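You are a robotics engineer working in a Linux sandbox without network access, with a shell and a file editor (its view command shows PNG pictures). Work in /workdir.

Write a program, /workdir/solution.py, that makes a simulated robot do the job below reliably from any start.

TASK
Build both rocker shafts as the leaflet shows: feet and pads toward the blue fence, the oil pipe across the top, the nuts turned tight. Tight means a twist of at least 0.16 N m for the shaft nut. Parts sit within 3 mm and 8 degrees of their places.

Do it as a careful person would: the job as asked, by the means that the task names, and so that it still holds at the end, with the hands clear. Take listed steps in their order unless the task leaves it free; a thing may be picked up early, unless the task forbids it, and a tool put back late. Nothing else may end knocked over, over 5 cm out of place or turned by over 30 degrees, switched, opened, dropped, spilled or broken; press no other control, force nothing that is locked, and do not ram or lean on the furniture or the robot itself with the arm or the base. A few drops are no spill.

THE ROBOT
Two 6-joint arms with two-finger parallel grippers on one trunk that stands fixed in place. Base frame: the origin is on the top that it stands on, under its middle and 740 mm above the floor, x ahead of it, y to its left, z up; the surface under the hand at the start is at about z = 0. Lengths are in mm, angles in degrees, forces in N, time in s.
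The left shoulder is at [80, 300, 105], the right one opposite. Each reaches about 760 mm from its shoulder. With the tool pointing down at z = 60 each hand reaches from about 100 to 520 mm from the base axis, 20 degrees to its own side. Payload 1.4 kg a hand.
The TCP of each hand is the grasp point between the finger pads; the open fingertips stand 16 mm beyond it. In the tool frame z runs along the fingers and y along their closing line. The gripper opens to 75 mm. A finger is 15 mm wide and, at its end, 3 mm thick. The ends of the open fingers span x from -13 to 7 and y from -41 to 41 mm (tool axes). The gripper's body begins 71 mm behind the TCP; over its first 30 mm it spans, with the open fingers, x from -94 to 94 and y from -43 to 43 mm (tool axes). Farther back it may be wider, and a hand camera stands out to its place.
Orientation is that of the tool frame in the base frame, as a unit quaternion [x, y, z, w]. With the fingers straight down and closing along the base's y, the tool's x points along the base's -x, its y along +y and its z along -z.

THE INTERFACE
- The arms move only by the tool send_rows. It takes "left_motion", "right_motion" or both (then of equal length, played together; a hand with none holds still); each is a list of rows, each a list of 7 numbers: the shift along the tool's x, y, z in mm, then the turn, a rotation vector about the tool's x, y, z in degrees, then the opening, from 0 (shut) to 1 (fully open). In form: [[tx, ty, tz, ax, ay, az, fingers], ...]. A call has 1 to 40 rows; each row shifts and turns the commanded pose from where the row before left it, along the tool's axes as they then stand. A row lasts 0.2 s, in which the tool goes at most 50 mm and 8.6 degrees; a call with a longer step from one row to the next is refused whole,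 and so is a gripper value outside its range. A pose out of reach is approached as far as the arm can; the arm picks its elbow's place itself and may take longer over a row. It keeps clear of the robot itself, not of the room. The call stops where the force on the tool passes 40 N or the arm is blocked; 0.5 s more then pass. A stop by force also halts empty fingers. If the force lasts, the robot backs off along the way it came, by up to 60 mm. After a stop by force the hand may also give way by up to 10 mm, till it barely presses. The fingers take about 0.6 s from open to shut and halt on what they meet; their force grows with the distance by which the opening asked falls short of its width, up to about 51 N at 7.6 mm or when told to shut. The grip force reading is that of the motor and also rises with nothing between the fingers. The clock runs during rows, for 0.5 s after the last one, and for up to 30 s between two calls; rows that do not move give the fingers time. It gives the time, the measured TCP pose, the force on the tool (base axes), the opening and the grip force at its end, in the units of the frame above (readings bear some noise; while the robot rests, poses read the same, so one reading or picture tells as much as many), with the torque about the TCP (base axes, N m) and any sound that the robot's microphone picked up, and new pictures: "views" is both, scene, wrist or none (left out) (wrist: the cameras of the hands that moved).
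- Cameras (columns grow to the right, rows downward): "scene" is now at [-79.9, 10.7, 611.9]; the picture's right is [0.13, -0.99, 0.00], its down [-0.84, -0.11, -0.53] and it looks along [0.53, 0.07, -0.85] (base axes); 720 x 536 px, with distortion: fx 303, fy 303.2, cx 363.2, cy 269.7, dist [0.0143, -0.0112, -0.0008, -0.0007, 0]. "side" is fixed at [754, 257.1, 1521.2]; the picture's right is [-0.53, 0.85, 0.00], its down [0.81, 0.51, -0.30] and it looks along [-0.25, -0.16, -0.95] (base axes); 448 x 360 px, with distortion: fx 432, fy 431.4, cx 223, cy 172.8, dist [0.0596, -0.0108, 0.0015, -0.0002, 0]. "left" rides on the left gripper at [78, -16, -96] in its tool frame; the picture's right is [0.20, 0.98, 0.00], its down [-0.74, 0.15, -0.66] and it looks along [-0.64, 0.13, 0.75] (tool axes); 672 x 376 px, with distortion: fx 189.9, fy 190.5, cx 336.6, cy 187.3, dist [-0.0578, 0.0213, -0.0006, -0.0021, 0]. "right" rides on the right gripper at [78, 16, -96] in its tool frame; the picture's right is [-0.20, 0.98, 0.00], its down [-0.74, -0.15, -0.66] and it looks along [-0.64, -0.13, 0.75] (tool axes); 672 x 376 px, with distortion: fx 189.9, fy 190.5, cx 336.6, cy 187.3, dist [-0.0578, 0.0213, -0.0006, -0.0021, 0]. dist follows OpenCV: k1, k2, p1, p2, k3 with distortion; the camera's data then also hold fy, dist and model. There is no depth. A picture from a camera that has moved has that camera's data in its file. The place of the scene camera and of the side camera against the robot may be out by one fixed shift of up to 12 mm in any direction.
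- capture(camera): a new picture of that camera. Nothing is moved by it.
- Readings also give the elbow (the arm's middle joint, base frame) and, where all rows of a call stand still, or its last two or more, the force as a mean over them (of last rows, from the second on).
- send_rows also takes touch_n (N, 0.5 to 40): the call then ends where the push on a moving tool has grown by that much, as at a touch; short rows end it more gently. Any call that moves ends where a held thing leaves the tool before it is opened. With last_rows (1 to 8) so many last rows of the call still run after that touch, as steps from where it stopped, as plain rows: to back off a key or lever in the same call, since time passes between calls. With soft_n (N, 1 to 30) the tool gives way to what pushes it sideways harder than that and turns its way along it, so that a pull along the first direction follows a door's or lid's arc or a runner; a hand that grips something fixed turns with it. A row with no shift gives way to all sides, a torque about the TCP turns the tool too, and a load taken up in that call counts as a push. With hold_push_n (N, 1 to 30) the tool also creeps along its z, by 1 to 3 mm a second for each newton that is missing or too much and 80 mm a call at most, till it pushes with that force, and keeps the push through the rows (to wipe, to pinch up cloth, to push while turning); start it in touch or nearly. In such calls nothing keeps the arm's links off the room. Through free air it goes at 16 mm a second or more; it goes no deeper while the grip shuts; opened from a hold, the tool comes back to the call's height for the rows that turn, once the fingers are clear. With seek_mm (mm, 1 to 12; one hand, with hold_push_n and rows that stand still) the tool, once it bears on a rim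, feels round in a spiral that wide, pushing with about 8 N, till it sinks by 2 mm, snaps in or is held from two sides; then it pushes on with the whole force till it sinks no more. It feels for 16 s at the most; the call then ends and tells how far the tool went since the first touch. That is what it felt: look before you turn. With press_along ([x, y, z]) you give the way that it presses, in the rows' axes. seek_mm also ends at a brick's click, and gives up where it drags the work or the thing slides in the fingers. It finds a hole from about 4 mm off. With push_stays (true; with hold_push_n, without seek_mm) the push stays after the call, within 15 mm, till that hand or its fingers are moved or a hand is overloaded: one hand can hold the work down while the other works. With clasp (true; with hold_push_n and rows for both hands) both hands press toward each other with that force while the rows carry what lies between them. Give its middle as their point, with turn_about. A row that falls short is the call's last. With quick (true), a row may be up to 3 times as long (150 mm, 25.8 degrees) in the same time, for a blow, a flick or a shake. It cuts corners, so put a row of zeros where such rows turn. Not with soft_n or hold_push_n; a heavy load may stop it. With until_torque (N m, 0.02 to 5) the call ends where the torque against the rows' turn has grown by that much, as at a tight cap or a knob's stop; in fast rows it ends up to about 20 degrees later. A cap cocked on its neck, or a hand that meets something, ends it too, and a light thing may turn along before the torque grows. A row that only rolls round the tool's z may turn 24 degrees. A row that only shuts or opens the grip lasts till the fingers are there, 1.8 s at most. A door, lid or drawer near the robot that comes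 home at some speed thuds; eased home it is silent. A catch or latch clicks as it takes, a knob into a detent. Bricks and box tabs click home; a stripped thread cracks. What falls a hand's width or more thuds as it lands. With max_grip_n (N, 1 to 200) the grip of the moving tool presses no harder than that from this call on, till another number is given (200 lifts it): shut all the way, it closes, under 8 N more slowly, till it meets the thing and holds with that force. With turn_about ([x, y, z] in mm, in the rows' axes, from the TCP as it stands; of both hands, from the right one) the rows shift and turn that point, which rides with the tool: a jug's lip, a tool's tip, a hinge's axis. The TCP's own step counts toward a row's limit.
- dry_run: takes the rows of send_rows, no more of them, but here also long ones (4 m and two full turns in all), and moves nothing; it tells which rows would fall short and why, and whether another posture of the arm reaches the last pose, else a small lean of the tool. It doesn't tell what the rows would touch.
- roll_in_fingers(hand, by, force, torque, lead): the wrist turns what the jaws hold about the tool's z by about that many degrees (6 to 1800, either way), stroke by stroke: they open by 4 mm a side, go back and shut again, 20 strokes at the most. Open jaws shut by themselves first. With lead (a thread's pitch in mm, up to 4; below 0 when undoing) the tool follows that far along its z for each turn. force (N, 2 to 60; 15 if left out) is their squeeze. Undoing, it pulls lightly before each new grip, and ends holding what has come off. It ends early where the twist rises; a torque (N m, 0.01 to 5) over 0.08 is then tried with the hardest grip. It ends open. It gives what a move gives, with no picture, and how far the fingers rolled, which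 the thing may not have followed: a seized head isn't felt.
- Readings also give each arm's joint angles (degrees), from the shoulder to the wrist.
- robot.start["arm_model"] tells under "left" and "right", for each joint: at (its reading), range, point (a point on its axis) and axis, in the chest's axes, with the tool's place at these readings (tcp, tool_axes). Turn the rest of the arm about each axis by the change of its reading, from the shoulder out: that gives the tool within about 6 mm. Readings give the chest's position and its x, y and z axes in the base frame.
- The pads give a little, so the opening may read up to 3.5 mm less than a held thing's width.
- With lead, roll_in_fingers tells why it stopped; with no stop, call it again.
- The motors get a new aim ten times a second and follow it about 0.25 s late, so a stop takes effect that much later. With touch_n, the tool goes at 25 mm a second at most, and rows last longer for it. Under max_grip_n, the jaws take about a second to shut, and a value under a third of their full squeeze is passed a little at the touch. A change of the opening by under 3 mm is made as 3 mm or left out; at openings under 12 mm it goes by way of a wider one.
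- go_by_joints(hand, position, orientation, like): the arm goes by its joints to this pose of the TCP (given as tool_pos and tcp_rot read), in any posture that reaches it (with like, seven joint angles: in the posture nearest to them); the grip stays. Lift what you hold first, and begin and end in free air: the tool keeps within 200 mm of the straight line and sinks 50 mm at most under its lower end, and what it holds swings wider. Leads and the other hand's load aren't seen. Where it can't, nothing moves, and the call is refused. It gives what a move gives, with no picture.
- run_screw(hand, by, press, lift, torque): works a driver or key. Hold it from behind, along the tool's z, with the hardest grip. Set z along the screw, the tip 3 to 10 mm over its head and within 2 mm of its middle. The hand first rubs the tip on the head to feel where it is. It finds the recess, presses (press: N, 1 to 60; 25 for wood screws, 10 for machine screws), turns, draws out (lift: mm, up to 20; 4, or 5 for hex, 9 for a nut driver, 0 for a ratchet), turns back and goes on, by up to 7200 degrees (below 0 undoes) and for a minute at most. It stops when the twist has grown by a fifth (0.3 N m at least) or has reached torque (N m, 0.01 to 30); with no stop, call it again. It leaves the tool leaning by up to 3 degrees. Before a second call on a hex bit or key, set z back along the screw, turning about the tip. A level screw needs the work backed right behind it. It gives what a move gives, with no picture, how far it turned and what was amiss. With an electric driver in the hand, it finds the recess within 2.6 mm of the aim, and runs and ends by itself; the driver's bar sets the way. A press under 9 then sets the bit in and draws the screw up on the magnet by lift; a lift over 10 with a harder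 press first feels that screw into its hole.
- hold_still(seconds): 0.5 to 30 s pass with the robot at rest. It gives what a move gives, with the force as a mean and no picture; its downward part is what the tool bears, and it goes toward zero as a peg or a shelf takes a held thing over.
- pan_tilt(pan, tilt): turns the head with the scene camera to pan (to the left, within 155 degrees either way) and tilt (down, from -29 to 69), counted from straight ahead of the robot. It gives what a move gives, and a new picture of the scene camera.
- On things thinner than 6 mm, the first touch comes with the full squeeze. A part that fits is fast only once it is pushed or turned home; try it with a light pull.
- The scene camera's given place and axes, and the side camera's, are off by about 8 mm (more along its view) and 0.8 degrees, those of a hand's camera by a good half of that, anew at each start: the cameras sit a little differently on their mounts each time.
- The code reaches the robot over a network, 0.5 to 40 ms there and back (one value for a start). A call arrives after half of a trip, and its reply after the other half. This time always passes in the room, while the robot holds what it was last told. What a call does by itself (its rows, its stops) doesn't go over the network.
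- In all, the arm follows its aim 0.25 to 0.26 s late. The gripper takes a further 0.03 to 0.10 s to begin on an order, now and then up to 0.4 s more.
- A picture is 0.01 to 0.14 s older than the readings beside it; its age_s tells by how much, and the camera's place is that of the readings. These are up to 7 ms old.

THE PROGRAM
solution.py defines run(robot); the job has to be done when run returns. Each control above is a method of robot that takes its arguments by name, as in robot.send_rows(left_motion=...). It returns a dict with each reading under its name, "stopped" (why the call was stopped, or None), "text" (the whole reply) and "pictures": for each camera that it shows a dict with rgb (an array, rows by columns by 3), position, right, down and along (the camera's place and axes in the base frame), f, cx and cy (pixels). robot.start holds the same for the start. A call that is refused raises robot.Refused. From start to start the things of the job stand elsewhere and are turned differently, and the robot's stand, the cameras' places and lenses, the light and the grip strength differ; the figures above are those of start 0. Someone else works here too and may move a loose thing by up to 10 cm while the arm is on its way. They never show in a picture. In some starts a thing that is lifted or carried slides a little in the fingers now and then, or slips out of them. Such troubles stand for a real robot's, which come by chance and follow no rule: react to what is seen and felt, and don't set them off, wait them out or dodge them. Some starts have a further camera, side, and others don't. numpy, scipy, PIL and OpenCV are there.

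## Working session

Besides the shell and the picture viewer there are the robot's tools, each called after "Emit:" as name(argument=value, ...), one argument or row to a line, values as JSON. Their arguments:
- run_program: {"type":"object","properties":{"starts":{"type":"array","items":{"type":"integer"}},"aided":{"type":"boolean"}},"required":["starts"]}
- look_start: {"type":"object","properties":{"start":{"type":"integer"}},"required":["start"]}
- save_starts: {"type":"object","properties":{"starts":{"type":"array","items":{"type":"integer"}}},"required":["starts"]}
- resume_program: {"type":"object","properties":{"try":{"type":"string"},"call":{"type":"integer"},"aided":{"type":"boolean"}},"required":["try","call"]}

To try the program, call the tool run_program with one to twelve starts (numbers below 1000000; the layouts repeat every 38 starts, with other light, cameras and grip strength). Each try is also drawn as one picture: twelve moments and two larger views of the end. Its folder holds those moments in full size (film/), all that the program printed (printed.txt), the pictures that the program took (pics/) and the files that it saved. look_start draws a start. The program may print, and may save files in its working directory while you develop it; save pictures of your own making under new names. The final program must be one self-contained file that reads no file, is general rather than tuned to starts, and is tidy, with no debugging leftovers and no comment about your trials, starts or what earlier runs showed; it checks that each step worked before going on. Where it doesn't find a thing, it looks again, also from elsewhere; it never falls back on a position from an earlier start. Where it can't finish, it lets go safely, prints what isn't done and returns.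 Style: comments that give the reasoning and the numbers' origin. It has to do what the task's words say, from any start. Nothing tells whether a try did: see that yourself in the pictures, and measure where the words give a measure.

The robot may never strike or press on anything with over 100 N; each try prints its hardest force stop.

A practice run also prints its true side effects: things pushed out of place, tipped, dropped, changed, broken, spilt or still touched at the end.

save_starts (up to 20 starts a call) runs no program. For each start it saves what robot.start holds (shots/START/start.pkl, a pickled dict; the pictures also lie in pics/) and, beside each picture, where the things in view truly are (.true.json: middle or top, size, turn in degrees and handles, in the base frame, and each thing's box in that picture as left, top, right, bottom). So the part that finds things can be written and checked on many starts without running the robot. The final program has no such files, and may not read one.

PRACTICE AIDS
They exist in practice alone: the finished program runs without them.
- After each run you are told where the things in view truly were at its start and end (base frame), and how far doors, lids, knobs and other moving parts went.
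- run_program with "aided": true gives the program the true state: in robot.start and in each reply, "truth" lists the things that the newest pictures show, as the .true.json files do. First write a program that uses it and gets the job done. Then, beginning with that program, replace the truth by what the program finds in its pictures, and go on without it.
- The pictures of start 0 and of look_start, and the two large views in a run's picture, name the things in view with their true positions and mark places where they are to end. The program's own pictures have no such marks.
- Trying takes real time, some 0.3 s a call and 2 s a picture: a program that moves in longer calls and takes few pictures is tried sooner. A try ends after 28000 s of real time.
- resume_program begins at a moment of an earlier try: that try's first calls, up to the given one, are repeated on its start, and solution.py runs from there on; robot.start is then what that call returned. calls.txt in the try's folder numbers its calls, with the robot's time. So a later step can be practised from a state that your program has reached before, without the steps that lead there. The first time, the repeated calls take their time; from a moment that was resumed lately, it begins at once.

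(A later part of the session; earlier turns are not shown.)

```bash
cd /workdir; cat src/f_arm.py; cat dev/final.py; cat dev/px
```

```text
# ----------------------------------------------------------------------------
# One arm: moves that allow for its joints' friction, and pictures that correct its readings.
# ----------------------------------------------------------------------------
class Trouble(Exception):
    """A step didn't work out; the caller looks again and tries anew."""


FULL_GAP = 75.0
SLACK = 4.0         # a lean of the tool that does no harm in close work
TOUCH = 16.0        # N; the joints' friction alone reads up to 14
BACKLASH = np.array([0.2, 0.04, 0.03, 0.04, 0.05, 0.03])    # degrees each way, seen in pictures


class Arm:
    def __init__(self, robot, hand):
        self.robot, self.hand, self.chain = robot, hand, Chain(hand)
        self.sample_view = View(robot.start["pictures"][hand])
        self.mount, _ = fit_mount(self.sample_view, hand, robot.start[hand + "_finger_gap"])
        self.sample_view.cover_gripper(self.mount, FULL_GAP)
        self.opening = FULL_GAP
        self.arrival = None     # the posture in free air from which the present close work began
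        self.bound_for = None   # the posture for which it last set out
        self.trail = []         # and the way that it took
        self.play, self.motors = np.zeros(6), None
        self.read(robot.start)
        self.command = None     # the commanded joints; unknown at first and after a stop

    def read(self, reply):
        rot = Rotation.from_quat(reply[self.hand + "_tcp_rot"]).as_matrix()
        motors = inverse(self.hand, pose(rot, reply[self.hand + "_tool_pos"]))
        if self.motors is not None:
            self.play = np.clip(self.play + motors - self.motors, -BACKLASH, BACKLASH)
            self.chain.moved(norm((motors - self.motors) * JOINT_TRAVEL))
        self.motors, self.q = motors, motors - self.play
        self.gap = reply[self.hand + "_finger_gap"]
        self.force = np.array(reply[self.hand + "_wrist_force"])
        self.torque = np.array(reply[self.hand + "_wrist_torque"])

    @property
    def tool(self):
        return self.chain.tool(self.q)

    def lag(self, q, way):
        """By how much the joints trail their command (degrees) when they have moved this way.

        It is friction, which grows with a joint's load, and a little sag; fitted to many stops.
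        """
        levers = gravity_levers(self.hand, q)
        return (way * ([0.38, 0.45, 0.55, 0.62, 0.5, 0.65] + np.abs(levers) * [0, 0.95, 1.05, 0, 5, 0])
                - levers * [0, 0.35, 0.5, 2, 10, 0])

    def rest_command(self):
        """Rows count from the commanded pose, which can't be read: set it to where the arm is."""
        tool = forward(self.hand, np.clip(self.motors, JOINT_LOW + 1, JOINT_HIGH - 1))
        like = [*self.motors[:2], 0.0, *self.motors[2:]]
        self.command = inverse(self.hand, tool)
        try:
            self.read(self.robot.go_by_joints(
                hand=self.hand, position=tool[:3, 3].tolist(), like=[float(a) for a in like],
                orientation=Rotation.from_matrix(tool[:3, :3]).as_quat().tolist()))
        except self.robot.Refused:
            pass    # the command stays, and after a stop that is close to the arm's pose anyway

    def send(self, commands, **options):
        """One row for each set of commanded joints. Tells whether a stop asked for has ended it."""
        commands = self.split(np.clip(commands, JOINT_LOW + 0.1, JOINT_HIGH - 0.1))
        poses = forward(self.hand, np.vstack([self.command, commands]))
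        rows = np.c_[six(inv(poses[:-1]) @ poses[1:]), np.full(len(commands), self.opening / FULL_GAP)]
        for k in range(0, len(rows), 40):
            reply = self.robot.send_rows(**{self.hand + "_motion": rows[k:k + 40].tolist()}, **options)
            self.read(reply)
            if reply["stopped"]:
                self.rest_command()
                if options.keys() & {"touch_n", "until_torque"}:
                    return True
                raise Trouble("the %s arm was stopped: %s" % (self.hand, reply["stopped"]))
            for words, what in (("out of reach", "fell short"), ("leant on", "touched something")):
                if words in reply["text"]:
                    self.rest_command()
                    raise Trouble("the %s arm %s" % (self.hand, what))
        self.command = commands[-1]
        return False

    def follow(self, postures, stride, rest=3, **options):
        """Go through closely spaced postures at stride mm a row, easing in and out, and rest.

        Each joint's command leads by its lag. A joint that goes on the way it came keeps the lag
        that it has, for the first degrees.
        """
        if self.command is None:
            self.rest_command()
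        postures = np.vstack([self.q, postures])
        moves = six(inv(forward(self.hand, postures[:-1])) @ forward(self.hand, postures[1:]))
        # A row may turn 8.6 degrees and go 50 mm, so a degree counts like 6 mm.
        way = np.r_[0, np.cumsum(np.maximum(norm(moves[:, :3], axis=1), 6 * norm(moves[:, 3:], axis=1)))]
        count = int(way[-1] / stride) + 2
        speeds = np.minimum(1, np.minimum(np.arange(count) + 1, count - np.arange(count)) / 2.2)
        marks = np.cumsum(speeds) / speeds.sum() * way[-1]
        stations = np.array([np.interp(marks, way, joint) for joint in postures.T]).T
        lag = self.command - self.motors
        came = np.sign(lag) * (np.abs(lag) > 0.5 * np.abs(self.lag(self.q, np.sign(lag))))
        extra = np.clip(lag - self.lag(self.q, came), -0.5, 0.5)
        at, command, commands = self.q.copy(), self.command.copy(), []
        for station in stations:
            moving = np.abs(station - at) * JOINT_TRAVEL > 0.4
            going = np.sign(station - at)
            extra = extra * np.where(moving, (going == came) * np.exp(-np.abs(station - at) / 12), 1)
            command = np.where(moving, station + going * BACKLASH + self.lag(station, going) + extra, command)
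            at = np.where(moving, station, at)
            commands.append(command)
        return self.send(commands + [command] * rest, **options)

    def split(self, commands):
        """Halve the rows that are too long for the robot."""
        commands = np.vstack([self.command, commands])
        while True:
            poses = forward(self.hand, commands)
            moves = six(inv(poses[:-1]) @ poses[1:])
            long = np.flatnonzero((norm(moves[:, :3], axis=1) > 49) | (norm(moves[:, 3:], axis=1) > 8.5))
            if not len(long):
                return commands[1:]
            commands = np.insert(commands, long + 1, (commands[long] + commands[long + 1]) / 2, 0)

    def travel(self, goal, room, balls=None):
        """Go to the posture goal by a clear way."""
        fingers, self.bound_for = finger_balls(self.gap), goal
        every = fingers if balls is None else np.vstack([fingers, balls])
        for margin in (35, 22, 12):
            way = find_way(room, self.chain, self.q, goal, every, margin)
            if way is not None:
                self.trail = way
                return self.go_through(way[1:], 25 if margin > 12 else 15)
        if goal is not PARKING[self.hand] or not self.trail:
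            raise Trouble("no clear way for the %s arm" % self.hand)
        # Boxed in: back the way it came, and anew from there.
        back, self.trail = self.trail[::-1], []
        self.go_through(back, 15)
        self.travel(goal, room, balls)

    def go_through(self, postures, stride=25):
        """The soft joints swing out at corners, by about as much as the arm goes in a row."""
        self.arrival = None
        self.follow(np.vstack([joint_line(a, b, 8)[1:] for a, b in zip([self.q, *postures], postures)]), stride)
        self.arrival = postures[-1]

    def go_to(self, tool, room, balls=None, slack=SLACK):
        self.travel(self.postures(tool[None], slack)[0], room, balls)

    def back_out(self):
        """Leave close work the way it was begun, upward first."""
        if self.arrival is not None:
            there, tool = self.arrival, self.chain.tool(self.arrival)
            with suppress(Trouble):
                self.glide(shifted(self.tool, (0, 0, np.clip(tool[2, 3] - self.tool[2, 3], 0, 20))), tool, slack=30)
                return
            self.go_through([there], 10)

    def balls(self):
        """The gripper's body and the links, in the base frame."""
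        return carried(self.chain.links(self.q)[-1], arm_balls(self.chain, self.q[None])[0])

    def postures(self, tools, slack):
        """The joint angles for these true poses. Where one is out of reach, the tool leans by up to slack."""
        postures, least = self.chain.solve(tools), min(0.5, leeway(self.q))
        axes = turn(2, postures[-1, 0]).T
        for lean in np.linspace(0, slack, 16)[1:]:
            for swing in Rotation.from_rotvec(lean * np.vstack([axes, -axes]), degrees=True).as_matrix():
                out = leeway(postures) < least
                if not out.any():
                    return postures
                postures[out] = self.chain.solve(pose(swing @ tools[out, :3, :3], tools[out, :3, 3]))
        raise Trouble("the %s arm can't reach there" % self.hand)

    def glide(self, *tools, stride=8, slack=SLACK, **options):
        """Go through these true poses in straight lines."""
        poses = [self.tool]
        for tool in tools:
            poses += list(between(poses[-1], tool, int(norm(six(inv(poses[-1]) @ tool)) / 3) + 1))
        return self.follow(self.postures(np.array(poses[1:]), slack), stride, **options)

    def settle(self, tool, within=1.5, tries=4):
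        """Nudge the joints through their friction till the tool is at this pose, or touches something.

        The shoulder and the elbow stick and slip in jumps of 3 mm or so; what is left after them
        is taken out by the wrist, at the price of a slight tilt.
        """
        for _ in range(tries):
            off = tool[:3, 3] - self.tool[:3, 3]
            if norm(off * (1, 1, 0.6)) < within or norm(self.force) > TOUCH:
                break
            need = self.postures(tool[None], SLACK)[0] - self.q
            need[:3] *= np.abs(need[:3]) > (0.25, 0.35, 0.35)
            slopes = (self.chain.tool(self.q + np.eye(6)) - self.tool)[:, :3, 3].T
            left, wrist = (off - slopes @ need) * (1, 1, 0.3), slopes[:, 3:5] * np.c_[[1, 1, 0.3]]
            need[3:5] += np.linalg.solve(wrist.T @ wrist + np.eye(2), wrist.T @ left)
            way = np.sign(need)
            # A joint that turns back is asked a little too little, so that it doesn't overshoot.
            lead = way * np.maximum((self.command - self.motors) * way, 0.8 * self.lag(self.q, way) * way)
            self.send([np.where(np.abs(need) * JOINT_TRAVEL > 0.35,
                                self.q + need + way * BACKLASH + lead,
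                                self.motors + 0.8 * (self.command - self.motors))] * 3)
        if norm(self.force) > TOUCH:    # nudging on would only press harder
            self.rest_command()

    def grip(self, opening, **options):
        if self.command is None:
            self.rest_command()
        self.opening = opening
        self.send(np.array([self.command] * 2), **options)

    def look(self):
        """A picture of the hand camera, placed by what is known of the arm so far."""
        view = View(self.robot.capture(camera=self.hand)["pictures"][self.hand])
        view.cover_gripper(self.mount, self.gap)
        view.frame = self.tool @ self.mount
        return view

    def sight(self, view, shape, frame, free=(1e-3, 1e-3, 1e-3), blockers=(), search=None):
        """Fit a shape that lies at about frame, with this spread of x, y and yaw."""
        tool, prior = self.tool, np.zeros((9, 9))
        prior[:6, :6], prior[6:, 6:] = self.chain.doubt(self.q), np.diag(np.square(free))
        fit = Fit(view, shape, lambda x: inv(tool @ nudge(x[..., :6]) @ self.mount)
                  @ slid(frame, x[..., 6], x[..., 7], x[..., 8]), prior, blockers)
        if search:
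            fit.search(search)
        return fit.refine()

    def learn(self, fit):
        """Correct the arm by a fit from sight; gives the shape's pose."""
        self.chain.learn(self.q, fit.x[:6], fit.covariance()[:6, :6])
        fit.view.frame = self.tool @ self.mount
        return fit.view.frame @ fit.frame_of(fit.x)
"""Builds the clean program: the sources without their note() calls and '# dev' lines."""
import ast,glob,sys
text=''.join(open(f).read() for f in sorted(glob.glob('/workdir/src/[a-y]_*.py')))
lines=text.split('\n'); drop=set()
for n in ast.walk(ast.parse(text)):
    if isinstance(n,ast.Expr) and isinstance(n.value,ast.Call) and getattr(n.value.func,'id','')=='note':
        drop|=set(range(n.lineno-1,n.end_lineno))
out='\n'.join(l for i,l in enumerate(lines) if i not in drop and not l.endswith('# dev'))
compile(out,'solution.py','exec')
open(sys.argv[1] if len(sys.argv)>1 else '/workdir/solution.py','w').write(out)
for i,l in enumerate(out.split('\n')):
    if len(l)>120: print('long',i+1,len(l),l.strip()[:80])
print(out.count('\n'),'lines')
#!/bin/bash
cd /workdir/dev; export OMP_NUM_THREADS=1; (echo "from ed import *"; cat) | python -
```

```bash
cd /workdir; cat src/i_moves.py
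```

```text
# ----------------------------------------------------------------------------
# What a hand does with a part.
# ----------------------------------------------------------------------------
TIGHT = 0.16        # N m, as asked; twice that is applied, since the reading is a rough one
THREAD_PITCH = 1.75     # an M12 thread: the nut is 19 mm across its flats
NUT_HOME = 5.0      # a nut that stops higher than this over the pipe is merely stuck

# The bores have only half a millimetre of play, less than the arm can aim. So a part comes down
# tilted and a little off, is swept across till its low rim catches the shaft, which centres it,
# and is then righted. Columns: height over the shaft's rim, shift toward the hand, tilt (near
# side low), shift to the left, roll (left side low), swing about the shaft.
ROUND_ENTRY = [(3, 2.5, 7, 0, 0, 0), (-5, 2.5, 7, 0, 0, 0), (-7, -4, 7, 0, 0, 0), (-14, -2, 0, 0, 0, 0),
               (-20, 0, 0, 0, 0, 0)]
ENTRIES = {
    # The foot passes the fence by under a millimetre, so this sweep runs along the fence.
    PEDESTAL: [(6, 3, -1, 0, 0, 0), (-4, 3, -1, 0, 0, 0), (-6, 0, -1, 2, 4, 0), (-7, -2, 0, 2, 5, 0),
               (-8, -2, 0, -4, 5, 0), (-14, -1, 0, -2, 0, 0), (-20, 0, 0, 0, 0, 0)],
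    # The near eye goes on first, then the far one is swung across its stud.
    PIPE: [(3, 2, 4, 0, 0, 0), (-4, 2, 4, 0, 0, 0), (-5, -3, 4, 0, 0, 0), (-8, -1, 3, 0, 3, 1.2),
           (-11, 0, 0.5, 0, 3, 1.2), (-12, 0, 0, 0, 3, -1.2), (-15, 0, 0, 0, 0, -0.5), (-19, 0, 0, 0, 0, 0)],
    NUT: [(3, 2, 8, 0, 0, 0), (-4, 2, 8, 0, 0, 0), (-5, -3, 8, 0, 0, 0), (-8, -1.5, 0, 0, 0, 0),
          (-10, 0, 0, 0, 0, 0)]}
ROCKING = [(-5, 0), (0, 3), (4, 0), (0, -3), (0, 0)]    # tilt and roll


class Hand(Arm):
    """An arm with its load: kind is the part that it holds, hold the tool's pose in that part's frame."""

    def __init__(self, robot, hand):
        super().__init__(robot, hand)
        self.kind, self.hold, self.width = None, None, 0.0
        self.source, self.first_hold = None, None       # where the load lay, and how it was taken

    @property
    def part(self):
        return self.tool @ inv(self.hold)

    def load_balls(self):
        return None if self.kind is None else carried(inv(self.hold), self.kind.balls)

    def grips(self):
        """The pads give a little, so the opening reads up to 3.5 mm under the part's width."""
        return self.width - 5 < self.gap < self.width + 3.5

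    def see_load(self, view, spread, blockers=()):
        """Correct the hold by a picture. The pads leave the part free along and about the heading's
        level and upright axes only, and a loose fit would lock on the wrong rim; hence the spreads."""
        kind = self.kind
        middle = flat(0, 0, kind.middle, heading_of(self.hold))
        # The top of a short upright tube is seen too flat to tell its tilt; it hangs straight anyway.
        give, tilts = (0.3, (0,)) if kind in (SLEEVE, NUT) else (1.5, (-20, -10, 0, 10, 20))
        roll = 3 if kind is PIPE else 0.3       # a round bar can also roll between them

        def fit_from(sunk, tilt, spread):
            camera = inv(self.hold @ self.mount) @ middle @ nudge((0, 0, -sunk, 0, tilt, 0))
            return Fit(view, kind.shape, lambda x: camera @ nudge(x) @ inv(middle),
                       np.multiply(spread, [1, 0.3, 1.5, roll, give, 2]), blockers)

        fit = fit_from(0, 0, spread).search(((1.5, 1000, 0.8),)).refine(CLOSE_WIDTHS)
        # It may have slid in the fingers; that has to be plain to be believed.
        depth = kind.discs[:, 3].max() - lowest(self.hold, FINGERS)
        loose = max((fit_from(sunk, tilt, 1.5).refine(CLOSE_WIDTHS[:3]) for sunk in np.arange(-2.5, depth + 3, 2.5)
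                     for tilt in tilts), key=Fit.evidence).refine(CLOSE_WIDTHS[2:])
        note("  load", fit.x, fit.support, fit.evidence(), "slid", six(inv(fit.frame_of(fit.x) @ middle) @ loose.frame_of(loose.x) @ middle), loose.support, loose.evidence(), fit=fit)
        if loose.evidence() > 1.2 * fit.evidence() + 1.5:
            fit = loose
        if fit.support < 0.45:
            raise Trouble("the %s doesn't sit in the fingers as it should" % kind.name)
        self.hold = inv(self.mount @ fit.frame_of(fit.x))
        # Held by its last few millimetres, or far from the planned lean, it had better be taken anew.
        if (lowest(self.hold, FINGERS) > lowest(self.first_hold, FINGERS) + 7
                or lean_of(self.hold @ inv(self.first_hold)) > 12):
            raise Trouble("the %s has slid in the fingers" % kind.name)

    def reach_for(self, part, tool_at, gap, room):
        """Bring the open fingers round a loose part, to tool_at(its pose); gives that pose. The part
        is looked at twice on the way, as it may have been moved."""
        kind, frame = part.kind, part.frame
        upright = lean_of(frame) < 1
        if gap < self.opening:      # there may be no room for wider fingers, either here or there
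            self.grip(gap)
        self.go_to(hover(tool_at(frame)), room)
        if gap > self.opening:
            self.grip(gap)
        for near in (False, True):
            view = self.look()
            spread, turned = (1.5, 2) if near else (6, 12 if kind is NUT else 6)
            fit = self.sight(view, kind.shape, frame, (spread, spread, turned if kind.period or not upright else 1e-3),
                             search=CLOSE_SEARCH if near else ((3, 3000, 1.2), (1.5, 1500, 0.4)))
            # From near by, the top is seen too flat to tell its colour.
            doubt = upright and not near and colour_doubt(
                Part(kind, view.frame @ fit.frame_of(fit.x), part.trust), view, against_bench(view))
            note("  see", kind.name, fit.x, fit.support, "colour", doubt, fit=fit)
            if fit.support < (FOUND if upright and not near else 0.4) or doubt > 0.35:
                raise Trouble("the %s isn't where it was" % kind.name)
            frame = self.learn(fit)
            target = tool_at(frame)
            if not near:
                self.glide(hover(target, 24), hover(target, 2))
            if self.tool[2, 3] > target[2, 3] + (7 if near else 16):
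                raise Trouble("the fingers met something beside the %s" % kind.name)
            self.settle(target, 1.5 if self.tool[2, 3] > target[2, 3] - 1 else 1.0)
        note("  grasp off", six(inv(target) @ self.tool))
        return frame

    def pick_up(self, kind, hold, width=None):
        """Shut the fingers and lift; with no width, any that they meet will do."""
        self.grip(0)
        note("  gap", self.gap)
        self.hold, self.width = hold, width or max(self.gap + 1, 8)
        if not self.grips():
            raise Trouble("the fingers missed the %s" % kind.name)
        self.kind, self.source, self.first_hold = kind, self.part, hold
        self.glide(shifted(self.tool, (0, 0, 12)), hover(self.tool), slack=15)

    def take(self, part, turn_by, hold, room):
        frame = self.reach_for(Part(part.kind, part.frame @ flat(0, 0, 0, turn_by), part.trust), hold.at,
                               min(FULL_GAP, hold.width + SPARE), room)
        # The closing fingers push the part to the middle between them.
        grasp = inv(frame) @ self.tool
        self.pick_up(part.kind, grasp @ pose(at=(0, (inv(grasp) @ hold.middle)[1], 0)), hold.width)
        self.see_load(self.look(), 1.5)

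    def shift(self, part, pinches, k, goal, room):
        """Move a part on the bench by a rough hold; gives the pose in which it should lie then."""
        self.reach_for(part, lambda frame: frame @ pinches.tools[k], pinches.gaps[k], room)
        self.pick_up(part.kind, pinches.held[k])
        return self.set_down(goal, room, pinches.gaps[k] - self.width)

    def drag(self, part, tool, way, room):
        """Drag a part over the bench with the shut fingers; gives the pose in which it should lie then."""
        frame = self.reach_for(part, lambda frame: frame @ tool, 0, room)
        # The arm is soft: aiming 20 mm too low makes a push of a few newtons.
        pressed = shifted(self.tool, (0, 0, -20))
        self.glide(pressed, shifted(pressed, way), stride=5)
        note("  dragged", self.tool[:3, 3] - pressed[:3, 3], self.force)
        self.rest_command()
        self.glide(shifted(self.tool, (0, 0, 15)), hover(self.tool), slack=15)
        return shifted(frame, 0.8 * way)

    def let_go(self, spare):
        """The arm is eased first: opened under load, it would spring on against the work."""
        self.rest_command()
        self.kind = None
        self.grip(min(FULL_GAP, self.width + spare))

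    def set_down(self, frame, room, spare=SPARE):
        """Put the load down; gives its pose as it is let go."""
        target = frame @ self.hold
        # Let go leaning by 20 degrees, any part still falls upright.
        self.go_to(hover(target), room, self.load_balls(), 20)
        self.glide(hover(target, 24), shifted(target, (0, 0, 7)), slack=20)
        if frame is self.source:    # that may be on the rack, whose ridges are only 10 mm wide
            self.settle(shifted(target, (0, 0, 5)), 1.0)
        self.glide(shifted(target, (0, 0, -3)), stride=5, slack=20)
        lies = self.part
        note("  set down", six(inv(frame) @ lies))
        if lies[2, 3] > frame[2, 3] + 12 and frame is not self.source:
            raise Trouble("something is in the way on the bench")
        self.let_go(spare)
        self.glide(hover(self.tool), stride=12, slack=30)
        return lies

    def aim(self, work):
        """One picture gives the load's place in the hand and the hand's place at the fixture."""
        view = self.look()
        self.see_load(view, 1, work.blockers(self.part))
        work.sight(self, view)

    def thread(self, work, seat, drop, room):
        """Put the load on its shaft or stud, lower it to drop over its seat and let it go."""
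        kind = self.kind
        on_stud = kind in (PIPE, NUT)
        rim = STUD_TOP if on_stud else SHOULDER_Z
        heading = heading_of(inv(work.fixture) @ seat @ self.hold)
        x = (inv(work.fixture) @ seat)[0, 3]
        if kind is PIPE:
            heading = 180 * round(heading / 180)
            x = SHAFT_X[heading != 0]
        axis = work.fixture @ flat(x, 0, 0, 90 if kind is PEDESTAL else heading)
        level = shifted(seat, (0, 0, -seat[2, 3]))

        def at(z, back=0, tilt=0, side=0, roll=0, swing=0):
            return (axis @ pose(turn(2, swing) @ turn(1, -tilt) @ turn(0, -roll), (-back, side, z))
                    @ inv(axis) @ level @ self.hold)

        def height():
            return self.part[2, 3]

        self.go_to(at(OVER_STUD, 0, 3), room, self.load_balls())
        self.aim(work)
        ready = (STUD_TOP + 5, 1.5, 3) if on_stud else (SHOULDER_Z + 12, 1.5, 2)
        lead = np.zeros(3)      # against a drift on the way down: the bore clears the stud by only 4 mm
        for _ in range(4):
            self.settle(shifted(at(STUD_TOP + 8, 0, 3), lead), 1.5)
            if on_stud:
                break
            self.glide(shifted(at(STUD_TOP - 6, 0, 2), lead), at(*ready), stride=6)
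            if height() < STUD_TOP - 6:
                break
            note("  on stud", six(inv(level) @ self.part))
            lead += (level - self.part)[:3, 3] * (0.5, 0.5, 0)
            self.glide(shifted(at(STUD_TOP + 8, 0, 3), lead))
        else:
            raise Trouble("the %s didn't go over the stud" % kind.name)
        entry = np.array(ENTRIES.get(kind, ROUND_ENTRY), float) + (rim, 0, 0, 0, 0, 0)
        # Should it miss, the next tries go a little to either side.
        for back, side in ((0, 0), (0, 0), (0, 1.5), (0, -1.5), (1.5, 0), (-1.5, 0)):
            self.aim(work)
            self.settle(at(*ready, side), 1.0)
            self.glide(*[at(*step) for step in entry + (0, back, 0, side, 0, 0)], stride=4)
            note("  entry", six(inv(level) @ self.part), self.force)
            if not on_stud and rim - 12 < height() < rim - 3:     # it is on, but cocked: rock it free
                self.glide(*[at(rim - 18, 0, tilt, 0, roll) for tilt, roll in ROCKING], stride=8)
                note("  rocked", six(inv(level) @ self.part), self.force)
            if height() < rim - (9 if kind.period in (180, 360) else 3.5):
                break
            self.glide(at(rim + 4), at(*ready), stride=6)
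        else:
            raise Trouble("the %s doesn't go on" % kind.name)
        last = seat[2, 3] + drop
        if kind is not NUT:
            for z in np.linspace(height(), last, int(max(0, height() - last) / 30) + 2)[1:]:
                self.glide(at(z))
                note("  down", z, six(inv(level) @ self.part), self.force)
                if height() > z + 8:
                    break       # the hand holds it against the shaft; let go, it slides freely
        self.let_go(LET_GO)
        self.glide(above(at(last), OVER_STUD - last), stride=14, slack=15)

    def push(self, work, stand_off, start, tool, gap, airspace):
        """Push a part on its shaft with the fingertips, from the pose start to a little beyond tool."""
        way = tool[:3, 3] - start[:3, 3]
        self.grip(PASSING_GAP)
        self.go_to(stand_off, airspace)
        work.sight(self, self.look())
        self.glide(start)
        self.settle(start, 1.2)
        self.grip(gap)
        self.glide(shifted(tool, 4 * way / norm(way)), stride=4)
        note("  push", 180 - lean_of(tool), six(inv(tool) @ self.tool), self.force)
        self.glide(start, stand_off)

    def see_nut(self, work, frame, spread):
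        """The pose of a nut on its stud, from about this one; spread is that of its height."""
        off = work.measure(self, Part(NUT, frame), spread, 0.35)    # the fingers hide much of it
        if off is None:
            raise Trouble("the nut isn't on its stud")
        return frame @ flat(0, 0, *off[2:])

    def tighten(self, work, seat, hold, headings, room):
        """Run a nut down in strokes and turn it tight. Gives the twist.

        The wrist can't point straight down at this height, so the whole hand swings round the stud.
        """
        start, end = headings
        self.width, friction = hold.width, 0.15

        def at(z, heading):
            return seat @ flat(0, 0, z - seat[2, 3], heading) @ hold.tool

        def heading():
            return wrap(heading_of(inv(seat) @ self.tool) - 90) + 90

        def swing(z, to, **options):
            return self.glide(*[at(z, h) for h in np.linspace(
                heading(), to, int(abs(to - heading()) / 10) + 2)[1:]], **options)

        def close_on(z, to):
            swing(z, to, stride=45)
            self.settle(at(z, to), 2, 2)
            self.grip(0)
            if not self.grips():
                raise Trouble("the fingers missed the nut")

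        self.grip(hold.width + NUT_SPARE)
        self.go_to(at(OVER_STUD, start), room)
        nut = self.see_nut(work, shifted(seat, (0, 0, 8)), 5)
        self.glide(at(nut[2, 3], start))
        for stroke in range(70):
            # A free nut is turned square by the closing fingers, so any heading will do for it.
            close_on(nut[2, 3], start)
            met = swing(nut[2, 3] - 1.5, end, stride=45, until_torque=0.22)
            note("  stroke", stroke, heading(), self.torque, met, self.gap)
            friction = friction if met else self.torque[2]
            self.let_go(NUT_SPARE)
            nut = shifted(nut, (0, 0, -THREAD_PITCH * (start - heading()) / 360))
            if met or stroke % 4 == 0:
                nut = self.see_nut(work, nut, 2)
            if not met or nut[2, 3] > seat[2, 3] + NUT_HOME:
                continue
            # That stop lets the arm spring back, which may loosen the nut. So the last bit is done
            # slowly, from a fresh grip on the flats, and the arm is only eased after it.
            close_on(nut[2, 3], start + 10 - (start + 10 - yaw_of(inv(seat) @ nut)) % 60)
            for by in (2, 3.5, 5, 6.5, 8, 10, 12):
                swing(nut[2, 3], max(heading() - by, end - 10), stride=6)
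                twist = self.torque[2] - friction
                note("  tight", by, heading(), self.torque, self.gap)
                if twist > 2 * TIGHT:
                    break
            self.let_go(NUT_SPARE)
            if twist > 2 * TIGHT:
                self.glide(at(OVER_STUD, heading()), stride=12)
                return twist
        raise Trouble("the nut doesn't come home")
```

```bash
cd /workdir; sed -n 1,290p src/j_job.py
```

```text
# ----------------------------------------------------------------------------
# The job.
# ----------------------------------------------------------------------------
# The leaflet's steps, each for the IN and the EX shaft.
LAYERS = [(PEDESTAL, PEDESTAL), (WASHER, WASHER), (INLET, EXHAUST), (SLEEVE, SLEEVE),
          (INLET, EXHAUST), (WASHER, WASHER), (PEDESTAL, PEDESTAL), (PIPE,), (NUT, NUT)]
STEPS = [(kind, shaft) for layer in LAYERS for shaft, kind in enumerate(layer)]
ASKEW = 4.0         # a rocker that is turned by more is set true; 8 degrees are allowed
GOOD = 13.0         # a mark from which a part is taken straight to its shaft; the best is 25
SHIFT_COST = 12.0   # what shifting it first takes off the mark
POOR = 4.0          # a mark under which it is rather dragged
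TRIES = 10
first = itemgetter(0)


class Work:
    """The fixture, and the parts that are on it so far."""

    def __init__(self, fixture):
        self.fixture, self.fitted, self.tops = fixture, [], [SEAT_Z, SEAT_Z]

    def seat(self, kind, shaft):
        return self.fixture @ flat(0 if kind is PIPE else SHAFT_X[shaft], 0, self.tops[shaft])

    def needs(self, kind):
        return sum(k is kind for k, _ in STEPS[len(self.fitted):])

    def add(self, part, shaft):
        self.fitted.append(part)
        for k in (0, 1) if part.kind is PIPE else (shaft,):
            self.tops[k] += part.kind.height

    def blocks(self):
        return (fixture_blocks(self.fixture) + [b for x in SHAFT_X for b in shaft_blocks(self.fixture, x)]
                + [b for part in self.fitted for b in part.kind.blocks(part.frame)])

    def blockers(self, frame=np.eye(4), without=None):
        """The fitted parts and, last, the fixture, with their poses in this frame."""
        return [(shape, inv(frame) @ at) for shape, at in
                [(part.kind.shape, part.frame) for part in self.fitted if part is not without]
                + [(fixture_shape(), self.fixture)]]

    def sight(self, arm, view, search=((2, 800, 1.0),)):
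        """Correct the arm by the fixture's edges in a picture of its camera; tells whether it could."""
        blockers = self.blockers(self.fixture)[:-1]
        if arm.kind is not None:
            blockers.append((arm.kind.shape, inv(self.fixture) @ arm.part))
        fit = arm.sight(view, fixture_shape(self.tops), self.fixture, blockers=blockers, search=search)
        note("  fixture", fit.x[:6], fit.support, fit.count, fit=fit)
        good = fit.support > FOUND + 0.05 and fit.count > 40
        if good:
            arm.learn(fit)
        return good

    def measure(self, arm, part, spread=1.0, least=FOUND):
        """How far a part is off its seat (x, y, z, yaw), or None if a picture doesn't show it there."""
        view, kind = arm.look(), part.kind
        self.sight(arm, view)
        camera, blockers = inv(view.frame) @ part.frame, self.blockers(part.frame, part)
        fit = Fit(view, kind.shape, lambda x: camera @ flat(*np.moveaxis(x, -1, 0)),
                  [0.6, 0.6, spread, 25 if kind is NUT else 9 if kind in ROCKERS else 1], blockers)
        fit.search(((1.5, 3000, 1.0),)).refine(CLOSE_WIDTHS)
        # The edges of a thin washer are much like those of the part under it; its brass isn't.
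        doubt = colour_doubt(Part(kind, part.frame @ flat(*fit.x)), view, against_bench(view),
                             in_sight(inv(camera)[:3, 3], kind.face, blockers))
        note("  seated", kind.name, part.frame[2, 3], fit.x, fit.support, fit.count, "colour", doubt, fit=fit)
        return fit.x if fit.support > least and (kind is not WASHER or doubt < 0.2) else None


class Job:
    def __init__(self, robot):
        self.robot = robot
        self.arms = {hand: Hand(robot, hand) for hand in SIDE}
        self.work, self.bench, self.busy, self.head_error = None, None, None, np.eye(4)
        self.workers = []       # the arms that know where they truly are
        self.setbacks = []
        self.lost_at = {}       # for each kind that has given trouble: where the part was last known
        self.last_place = None  # the same for the part in work

    def room(self, without=None):
        """What is there to keep clear of."""
        loose = [b for part in self.bench.parts if part is not without for b in part.kind.blocks(part.frame)]
        rack = [] if without is not None and without.on_rack else self.bench.rack
        return Room(self.work.blocks() + loose + rack, self.bench.big, self.setbacks)

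    def airspace(self):
        """The room for travelling: loose parts may have been moved, so all the bench is kept clear of."""
        return Room(self.work.blocks() + [post(0, 0, 2000, 28)], self.bench.big)

    def use(self, arm):
        """One arm works at a time, and the other is parked."""
        if self.busy not in (None, arm):
            self.busy.travel(PARKING[self.busy.hand], self.airspace(), self.busy.load_balls())
        if arm not in (None, self.busy):
            arm.command = None      # a stop of the other arm may have reset it
        self.busy = arm
        return arm

    # Looking round.
    def head_view(self, pan, tilt):
        return self.without_arms(View(self.robot.pan_tilt(pan=pan, tilt=tilt)["pictures"]["scene"]))

    def without_arms(self, view, own=None):
        """The view with the robot masked; own is the arm that carries the camera."""
        view.cover_blocks(TRUNK[1:])
        for arm in self.arms.values():
            if arm is own:
                view.cover_balls(arm.balls()[len(body_balls(arm.hand)):])
            else:
                view.cover_balls(arm.balls() + (0, 0, 0, 8))
                view.cover(place(inv(view.frame) @ arm.tool, finger_balls(arm.gap + 20)[:, :3]))
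        return view

    def head_views(self):
        """The whole bench: its sides with the arms raised ahead, its middle with the arms parked."""
        self.use(None)
        for arm in self.arms.values():
            arm.command = None
            arm.go_through([np.r_[arm.q[0], RAISED[1:]], RAISED])
        sides = [self.head_view(pan, 55) for pan in (60, -60)]
        for arm in self.arms.values():
            arm.command = None
            arm.go_through([np.r_[PARKING[arm.hand][0], RAISED[1:]], PARKING[arm.hand]])
        return [self.head_view(pan, tilt) for pan, tilt in ((0, 55), (30, 50), (-30, 50))] + sides

    def overlook(self, views):
        self.bench.unseen[:] = 1
        for view in views:
            view.frame = view.frame @ self.head_error
            view.cover_blocks(self.work.blocks())
            self.bench.map_things(view)
        for view in views:
            self.bench.take_in(view, 4.0)

    def take_in(self, arm, view):
        view.cover_blocks(self.work.blocks())
        self.bench.take_in(self.without_arms(view, arm), 2.8)

    def prepare(self):
        """Find the fixture, learn where the arms truly are, and find the parts."""
        support = 0.0
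        # As they stand at first, the upper arms hide other parts of the bench than later.
        sides = [self.head_view(pan, 55) for pan in (60, -60)]
        for _ in range(2):
            views = self.head_views() + sides
            for view in views:
                if support < 0.6:
                    found = find_fixture(view)
                    note("find", found[0], found[1][:2, 3] if found[0] else "")
                    if found[0] > support:
                        support, fixture, self.head_error = found
            if support > 0.4:
                break
        else:
            raise Trouble("the fixture isn't in sight")
        self.work, self.bench = Work(fixture), Bench(fixture)
        self.overlook(views)
        for arm in self.arms.values():
            try:
                self.persist(self.calibrate, arm)
                self.workers.append(arm)
            except Trouble as trouble:
                print("The %s arm isn't used, as %s." % (arm.hand, trouble))
        if not self.workers:
            raise Trouble("neither arm can be used")
        self.persist(self.survey)
        self.bench.note_rack(yaw_of(fixture))

    def persist(self, task, *arguments):
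        """Looking round does no harm, so after any trouble it is simply begun again."""
        for _ in range(3):
            try:
                return task(*arguments)
            except Trouble as trouble:
                print("Trying again, as %s." % trouble)
                note("TROUBLE", trouble)
                self.recover()
        task(*arguments)

    def calibrate(self, arm):
        """Look at the fixture from five postures, each time that in which the arm is least sure."""
        points = place(self.work.fixture, np.array([(x, y, z) for x in (-110, 0, 100)
                                                    for y, z in ((-40, 17), (27, 145), (27, 17), (-12, 90))], float))
        postures, quality = lookouts(arm, self.airspace(), points, 5, np.ones(12), self.work.blockers(), 45)
        shown = (quality > 0).sum(1)
        postures, good = list(postures[shown >= min(8, np.sort(shown)[-10:].min())]), 0
        note("calibrate", arm.hand, len(postures))
        for _ in range(min(9, len(postures))):
            marks = ([np.trace(arm.chain.doubt(q)[:3, :3]) for q in postures] if good else
                     -norm((postures - np.median(postures, 0)) * JOINT_TRAVEL, axis=1))
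            self.use(arm).travel(postures.pop(np.argmax(marks)), self.airspace())
            view = arm.look()
            good += self.work.sight(arm, view, ((3, 1000, 1.2), (1.5, 600, 0.4)) if good else (
                (6, 4000, 1.2), (4, 2000, 0.5), (2.5, 1500, 0.25), (1.5, 1000, 0.1)))
            if good > 2:
                self.take_in(arm, view)
            if good == 5:
                return
        if not good:
            raise Trouble("the %s hand's camera doesn't find the fixture" % arm.hand)

    def turn_camera_on(self, points, sizes, weights, blockers, move=False):
        """Bring a hand camera to where it shows most of these balls, with move to a new point of
        view; gives that arm."""
        best = (-1.0, None, None)
        for arm in sorted(self.workers, key=lambda arm: arm is not self.busy):
            postures, quality = lookouts(arm, self.airspace(), points, sizes, weights, blockers)
            # Short ways are preferred, and so is the arm that is out already.
            ways = norm((postures - arm.q) * JOINT_TRAVEL, axis=1)
            marks = quality @ weights * (1 if arm is self.busy else 0.7) / (1 + ways / 3000 + 0.15 * (ways > 0))
            eyes = (arm.chain.tool(postures) @ arm.mount)[:, :3, 3]
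            marks[norm(eyes - eyes[0], axis=1) < 90] *= not move
            if marks.max() > best[0]:
                best = (marks.max(), arm, postures[marks.argmax()])
            if best[0] > 0.75 * weights.sum():
                break
        _, arm, posture = best
        note("lookout", arm.hand, best[0] / weights.sum(), norm((posture - arm.q) * JOINT_TRAVEL))
        if (posture != arm.q).any():
            self.use(arm).travel(posture, self.airspace())
        if arm.opening < FULL_GAP:
            self.use(arm).grip(FULL_GAP)
        return arm

    def survey(self, kind=None):
        """Look round with the hands till the parts that are still needed, or those of one kind, are
        known for sure."""
        bench = self.bench
        needed = {k: self.work.needs(k) for k in KINDS}
        cells = BENCH[::4, ::4].reshape(-1, 3) + (0, 0, 10)
        cells = cells[(block_gaps(self.work.blocks() + TRUNK, np.c_[cells, 0 * cells[:, 0]]) > 5)
                      & bench.has_room(cells) & (cells[:, 0] > 20)
                      & (np.min([norm(cells - b, axis=1) for b in BASE.values()], 0) < 800)]
        for _ in range(14):
            seen = Counter(part.kind for part in bench.parts)
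            sure = Counter(part.kind for part in bench.parts if part.trust >= 1)
            open_kinds = [k for k in ([kind] if kind else KINDS) if sure[k] != needed[k]]
            doubtful = [part for part in bench.parts if part.trust < 1 or sure[part.kind] > needed[part.kind]]
            note("survey", [(k.name[:3], seen[k], sure[k], needed[k]) for k in open_kinds])
            if not open_kinds:
                break
            discs = np.vstack([np.zeros((0, 3))] + [part.outline() for part in doubtful])
            odd = bench.odd_cells(self.work.blocks()) + (0, 0, 10)
            points = np.vstack([cells, odd, np.c_[discs[:, :2], np.full(len(discs), 15)]])
            # Missing parts are sought near the work first. A doubtful part counts like 60 such cells,
            # and so does an odd patch of a rocker's size.
            near = 1 / (1 + (norm(cells - self.work.fixture[:3, 3], axis=1) / 480) ** 6)
            missing = any(seen[k] < needed[k] for k in open_kinds)
            weights = np.r_[near * (1.5 if missing else 0.05), np.full(len(odd), 4 if missing else 1),
                            [(60 if part.kind in open_kinds else 10) * min(part.trust, 1) ** 3 / len(part.kind.discs)
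                             for part in doubtful for _ in part.kind.discs]]
            weights = weights * bench.look_up(bench.unseen, points)
            sizes = np.r_[np.full(len(cells), 20), np.full(len(odd), 30), discs[:, 2] + 10]
            arm = self.turn_camera_on(points, sizes, weights, self.work.blockers(), True)
            view = arm.look()
            self.work.sight(arm, view)
            self.take_in(arm, view)

    def examine(self, kind, spots):
        """Look closely from two sides for a part that lies in any way at one of these spots."""
        points = np.vstack([np.c_[circle(x, y, 0.7 * kind.radius, 6), np.full(6, z + 12)] for x, y, z in spots])
        views = []
        for move in (False, True):
            arm = self.turn_camera_on(points, 18, np.ones(len(points)), self.work.blockers(), move)
            views.append(self.without_arms(arm.look(), arm))
            self.work.sight(arm, views[-1])
        # Known parts are masked; but where a kind is one too many, that may be the fallen part.
        known = [part for part in self.bench.parts if part.trust >= LIKELY]
        known = [b for part in known if self.bench.count(part.kind) <= self.work.needs(part.kind)
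                 for b in part.kind.blocks(part.frame)]
        evidence, part = find_fallen([view.without(known) for view in views], kind, spots, self.work)
        note("examine", kind.name, spots[0], evidence, *([] if part is None else ["at", part.frame[:3, 3], "lean", lean_of(part.frame), "yaw", yaw_of(part.frame), np.array(part.features) * 10]), parts=(views[1], [] if part is None else [part]))
        for view in views:
            self.bench.take_in(view.without(self.work.blocks()), 2.8)
        # A piece of another part may look like it, but then that one explains more.
        if part is not None and all(fit_twice(views, other.kind, other.frame, ())[0] < evidence + 2
                                    for other in self.bench.parts if other.kind is not kind and other.overlaps(part)):
            self.bench.parts = without_doubles([part] + self.bench.parts)

    def hiding_places(self, kind):
        """Where a fallen part may be: near where it was lost, on the fixture's plate, anywhere."""
        known = self.work.blocks()
        for reach in (250, 2000):
            for _ in range(5):
                spot = self.bench.stray(known, self.lost_at[kind], reach, kind.radius)
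                if spot is not None:
                    known.append(post(*spot[:2], 15 + kind.radius / 2, 9))
                    yield [spot]
```

```bash
cd /workdir; sed -n 290,540p src/j_job.py
```

```text
                    yield [spot]
            if reach < 2000:
                for side in (-1, 1):
                    yield place(self.work.fixture, np.array([(side * x, -10, PLATE[5]) for x in (20, 65, 110)]))
                self.survey(kind)

    def seek(self, kind):
        """Look for a part that is lacking; tells whether all of its kind are there then."""
        def complete():
            return self.bench.count(kind) >= self.work.needs(kind)

        for spots in () if complete() else self.hiding_places(kind):
            if not complete():
                self.examine(kind, spots)
            if complete():
                break
        return complete()

    # Planning.
    def free_spots(self, kind, without, count):
        """Poses on the bench with room all round for a part of this kind."""
        spots = np.c_[draw.uniform(120, 520, 2000), draw.uniform(-450, 450, 2000), np.zeros(2000),
                      np.full(2000, (norm(kind.discs[:, :2], axis=1) + kind.discs[:, 2]).max())]
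        gaps = self.room(without).gaps(spots, bench=False)
        spots = spots[(gaps > 22) & self.bench.is_bare(spots)][:count]
        return flat(*spots[:, :3].T, draw.uniform(0, 360, len(spots)))

    def plan_fit(self, part, seat, shaft):
        """The best way to take a part straight to its seat; shaft holds each arm's shaft_marks.

        Gives a mark, the arm, the turn that it takes the part by, the hold, the pose on the shaft and
        the drop.
        """
        kind, ways = part.kind, [(-np.inf,)]
        for arm, (fits, drops) in shaft.items() if lean_of(part.frame) < 1 else ():
            marks = bench_marks(arm.chain, self.room(part), kind, part.frame[None], fits.max(0))[0]
            if part.on_rack:
                # The rack runs along the fence; closing aslant would pinch it.
                marks[np.abs(wrap(kind.turns + yaw_of(inv(seat) @ part.frame), 90)) > 18] = -np.inf
            mark, k = best_of(marks.max(0) + fits.max(0) + (arm is self.busy))
            i = fits[:, k].argmax()
            ways.append((mark, arm, kind.turns[marks[:, k].argmax()], kind.holds[k],
                         seat @ flat(0, 0, 0, list(kind.seatings)[i]), drops[i, k]))
        return max(ways, key=first)

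    def plan_shift(self, part, shaft):
        """The best way to move a part to where it can be taken well: a mark, the arm, the pinches,
        the number of the one to use, and the goal."""
        kind, room, pinches = part.kind, self.room(part), Pinches(part)
        spots = self.free_spots(kind, part, 150 if len(kind.turns) < 3 else 40)
        onward = np.max([(bench_marks(arm.chain, room, kind, spots, fits.max(0)) + fits.max(0)).max((1, 2))
                         for arm, (fits, _) in shaft.items()], 0)
        best = np.argsort(-onward)[:30]
        # Failing those, it goes to a halfway stop.
        for goals in ((spots[best], onward[best]), (spots, ease(room, spots[:, :3, 3]))):
            mark, k, goal, arm = max([(*best_shift(arm.chain, room, part, pinches, *goals), arm) for arm in shaft],
                                     key=first)
            if np.isfinite(mark):
                break
        return mark - SHIFT_COST, arm, pinches, k, goal

    def plan_drag(self, part):
        """The same for dragging it: a mark, the arm, the tool's pose on the part, and the way."""
        mark, tool, way, arm = max([(*best_drag(arm.chain, self.room(part), part), arm)
                                    for arm in self.workers], key=first)
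        # It doesn't right a part that has tipped over, so for that it is the last resort.
        return min(mark / 4, POOR) - lean_of(part.frame), arm, tool, way

    # Doing.
    def candidates(self, kind):
        """The parts of this kind that can be trusted most."""
        if not 0 < self.bench.count(kind, 1) <= self.work.needs(kind):
            self.survey(kind)
        parts = [part for part in self.bench.parts if part.kind is kind]
        if not parts:
            raise Trouble("no %s is in sight" % kind.name)
        # One that has tipped over may be in the way, so it comes first.
        return ([part for part in parts if lean_of(part.frame) >= 1]
                or [part for part in parts if part.trust >= min(1, max(other.trust for other in parts))])

    def put_on(self, kind, seat):
        """Bring a part to its shaft, by way of a better place on the bench where that is needed."""
        for _ in range(8):
            parts = self.candidates(kind)
            shaft = {arm: shaft_marks(arm.chain, self.room(), kind, seat) for arm in self.workers}
            ideal = max(fits.max() for fits, _ in shaft.values())
            if not np.isfinite(ideal):
                raise Trouble("the seat of the %s can't be reached" % kind.name)
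            shaft = {arm: (fits - ideal, drops) for arm, (fits, drops) in shaft.items()}
            ways = [(*self.plan_fit(part, seat, shaft), part, None) for part in parts]
            note("plan", kind.name, [round(w[0]) if np.isfinite(w[0]) else None for w in ways])
            if max(ways, key=first)[0] < GOOD:
                ways += [(*self.plan_shift(part, shaft), part, Hand.shift) for part in parts]
            if max(ways, key=first)[0] < POOR:
                ways += [(*self.plan_drag(part), part, Hand.drag) for part in parts]
            mark, *way, part, move = max(ways, key=first)
            self.last_place = part.frame[:3, 3]
            if not np.isfinite(mark):
                part.trust -= 0.5   # it may be something else; if not, other draws may find a hold
                raise Trouble("no %s can be reached" % kind.name)
            self.bench.parts.remove(part)
            if kind in self.lost_at and part.trust < EXAMINED:
                # It may be one that has fallen, and look upright though it lies on its back.
                self.examine(kind, [self.last_place])
                for other in self.bench.parts:
                    if other.kind is kind and other.overlaps(part):
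                        other.trust = EXAMINED
                continue
            if move is None:
                arm, turn_by, hold, goal, drop = way
                note("  chosen", mark, arm.hand, part.frame[:2, 3], "pitch", hold.pitch, "heading", heading_of(hold.tool), "to", goal[:2, 3], yaw_of(goal), "drop", drop)
                self.use(arm).take(part, turn_by, hold, self.airspace())
                self.last_place = seat[:3, 3]
                return arm.thread(self.work, goal, drop, self.airspace())
            arm, *way = way
            note("  shift", mark, arm.hand, part.frame[:2, 3], "lean", lean_of(part.frame), *(["tool", (part.frame @ way[0].tools[way[1]])[2, :3].round(2), "at", way[0].tools[way[1]][:3, 3], "skew", six(way[0].tools[way[1]] @ inv(way[0].held[way[1]]))[3:], "gap", way[0].gaps[way[1]], "to", way[2][:3, 3], "lean", lean_of(way[2])] if move is Hand.shift else ["DRAG", (part.frame @ way[0])[2, :3].round(2), way[0][:3, 3], way[1]]))
            self.last_place = place(move(self.use(arm), part, *way, self.airspace()), kind.centre[None])[0] * (1, 1, 0)
            self.examine(kind, [self.last_place])
        raise Trouble("the %s can't be got into a good grip" % kind.name)

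    def inspect(self, part):
        """How far a part is off its seat, or None if it isn't there from two points of view."""
        kind = part.kind
        if kind is NUT:     # it may be anywhere on its thread
            part = Part(NUT, shifted(part.frame, (0, 0, 8)))
        rims = kind.shape.points[(kind.shape.radii == 0) & (kind.shape.points[:, 2] > kind.height / 2)]
        # A rocker's turn shows in its ends.
        weights = 1 + (kind in ROCKERS) * np.abs(rims[:, 0]) / 10
        for move in (False, True):
            arm = self.turn_camera_on(place(part.frame, rims), 4, weights, self.work.blockers(without=part), move)
            # Deep in a stack, a part lies in the shade and shows fewer of its edges.
            off = self.work.measure(arm, part, 5 if kind is NUT else 1, 0.4 if part in self.work.fitted else FOUND)
            # The pipe need only be well on its studs, as the nuts draw it down.
            if off is not None and (kind is NUT or abs(off[2]) < (4.5 if kind is PIPE else 2.5)):
                return off
        return None

    def push(self, tools, starts, gap):
        """Push a part on its shaft, in the best of these ways."""
        def marks(arm):
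            return np.min([[comfort(arm.chain, self.room(), at, max(gap, 30))
                            for at in (starts, off) + (tools,) * (gap < PASSING_GAP)] for off in offs], 1)

        offs = stand_offs(starts)
        mark, i, k, arm = max(((*best_of(marks(arm) + 3 * (arm is self.busy) - np.c_[[0, 4, 8]]), arm)
                               for arm in self.workers), key=first)
        if not np.isfinite(mark):
            raise Trouble("the fingers can't get at the shaft")
        self.use(arm).push(self.work, offs[i, k], starts[k], tools[k], gap, self.airspace())

    def bring_home(self, part):
        """A part that slides down its shaft may cock and hang there. Gives how far off its seat it ends."""
        off = self.inspect(part)
        for along in (0, -6, 6) if part.kind not in (PIPE, NUT) else ():
            if off is None:
                self.push(*pressing(part.frame, part.kind, along))
                off = self.inspect(part)
        if off is None:
            raise Trouble("the %s isn't on its seat" % part.kind.name)
        return off

    def set_true(self, part, off):
        """A rocker is free on its shaft and may turn as it slides down. Tells whether it ends true."""
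        for _ in range(4):
            try:
                off = self.inspect(part) if off is None else off
                if off is None or abs(off[3]) <= ASKEW:
                    break
                self.push(*squaring(part.frame))
                off = self.inspect(part)
            except Trouble as trouble:
                note("TROUBLE", trouble)
                self.recover()
        return off is not None and abs(off[3]) < 7

    def tighten(self, seat):
        ways = {arm: widest_swing(arm.chain, self.room(), seat) for arm in self.workers}
        arm = max(ways, key=lambda arm: ways[arm][0])
        note("  swing", arm.hand, ways[arm][0], ways[arm][1].pitch, ways[arm][2])
        twist = self.use(arm).tighten(self.work, seat, *ways[arm][1:], self.airspace())
        print("A nut is tight, at %.2f N m." % twist)

    def recover(self):
        """Get the hand clear and empty; what it still holds goes back to where it lay."""
        arm = self.busy
        if arm is None:
            return
        if arm.bound_for is not None:
            self.setbacks.append((arm.hand, arm.chain.tool(arm.bound_for)))
        if arm.kind is not None:
            self.last_place = (arm.source if arm.grips() else arm.part)[:3, 3]
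        if arm.kind is None or not arm.grips():
            arm.let_go(max(LET_GO, arm.opening - arm.width))
        arm.back_out()
        if arm.kind is not None:
            arm.set_down(arm.source, self.airspace())

    def step(self, kind, shaft):
        """One step of the leaflet. After any trouble the bench is looked at anew."""
        part, on = Part(kind, self.work.seat(kind, shaft)), False
        self.last_place = part.frame[:3, 3] + (100, 0, 0)
        for tries in range(TRIES):
            try:
                if tries:
                    self.recover()
                    self.lost_at[kind] = self.last_place * (1, 1, 0)
                    self.overlook(self.head_views())
                    # What was let go at the shaft and lies nowhere else, hangs on it.
                    on = norm((self.last_place - part.frame[:3, 3])[:2]) < 20
                    if not on or self.inspect(part) is None:
                        on &= not self.seek(kind)
                if not on:
                    self.put_on(kind, part.frame)
                off = self.bring_home(part)
                if kind is NUT:
                    self.tighten(part.frame)
                break
            except Trouble as trouble:
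                print("Trying again, as %s." % trouble)
                note("TROUBLE", trouble)
        else:
            raise Trouble("the %s couldn't be fitted" % kind.name)
        self.work.add(part, shaft)
        if kind in ROCKERS:     # now, as the parts over it will be in the way
            self.set_true(part, off)

    def check_rockers(self):
        """Set all the rockers true; gives those that aren't."""
        return [part for part in self.work.fitted if part.kind in ROCKERS and not self.set_true(part, None)]


def run(robot):
    job = Job(robot)
    try:
        job.prepare()
        for kind, shaft in STEPS:
            if (kind, shaft) == (NUT, 0):
                job.check_rockers()     # while nothing clamps them
            job.step(kind, shaft)
        for part in job.check_rockers():
            print("Not done: an %s couldn't be set true." % part.kind.name)
    except Trouble as trouble:
        left = STEPS[len(job.work.fitted) if job.work else 0:]
        print("Stopped, as %s. Not fitted: %s." % (trouble, ", ".join(kind.name for kind, _ in left)))
    try:
        job.recover()
        job.use(None)
    except Trouble as trouble:
        print("The arm isn't parked, as %s." % trouble)
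```

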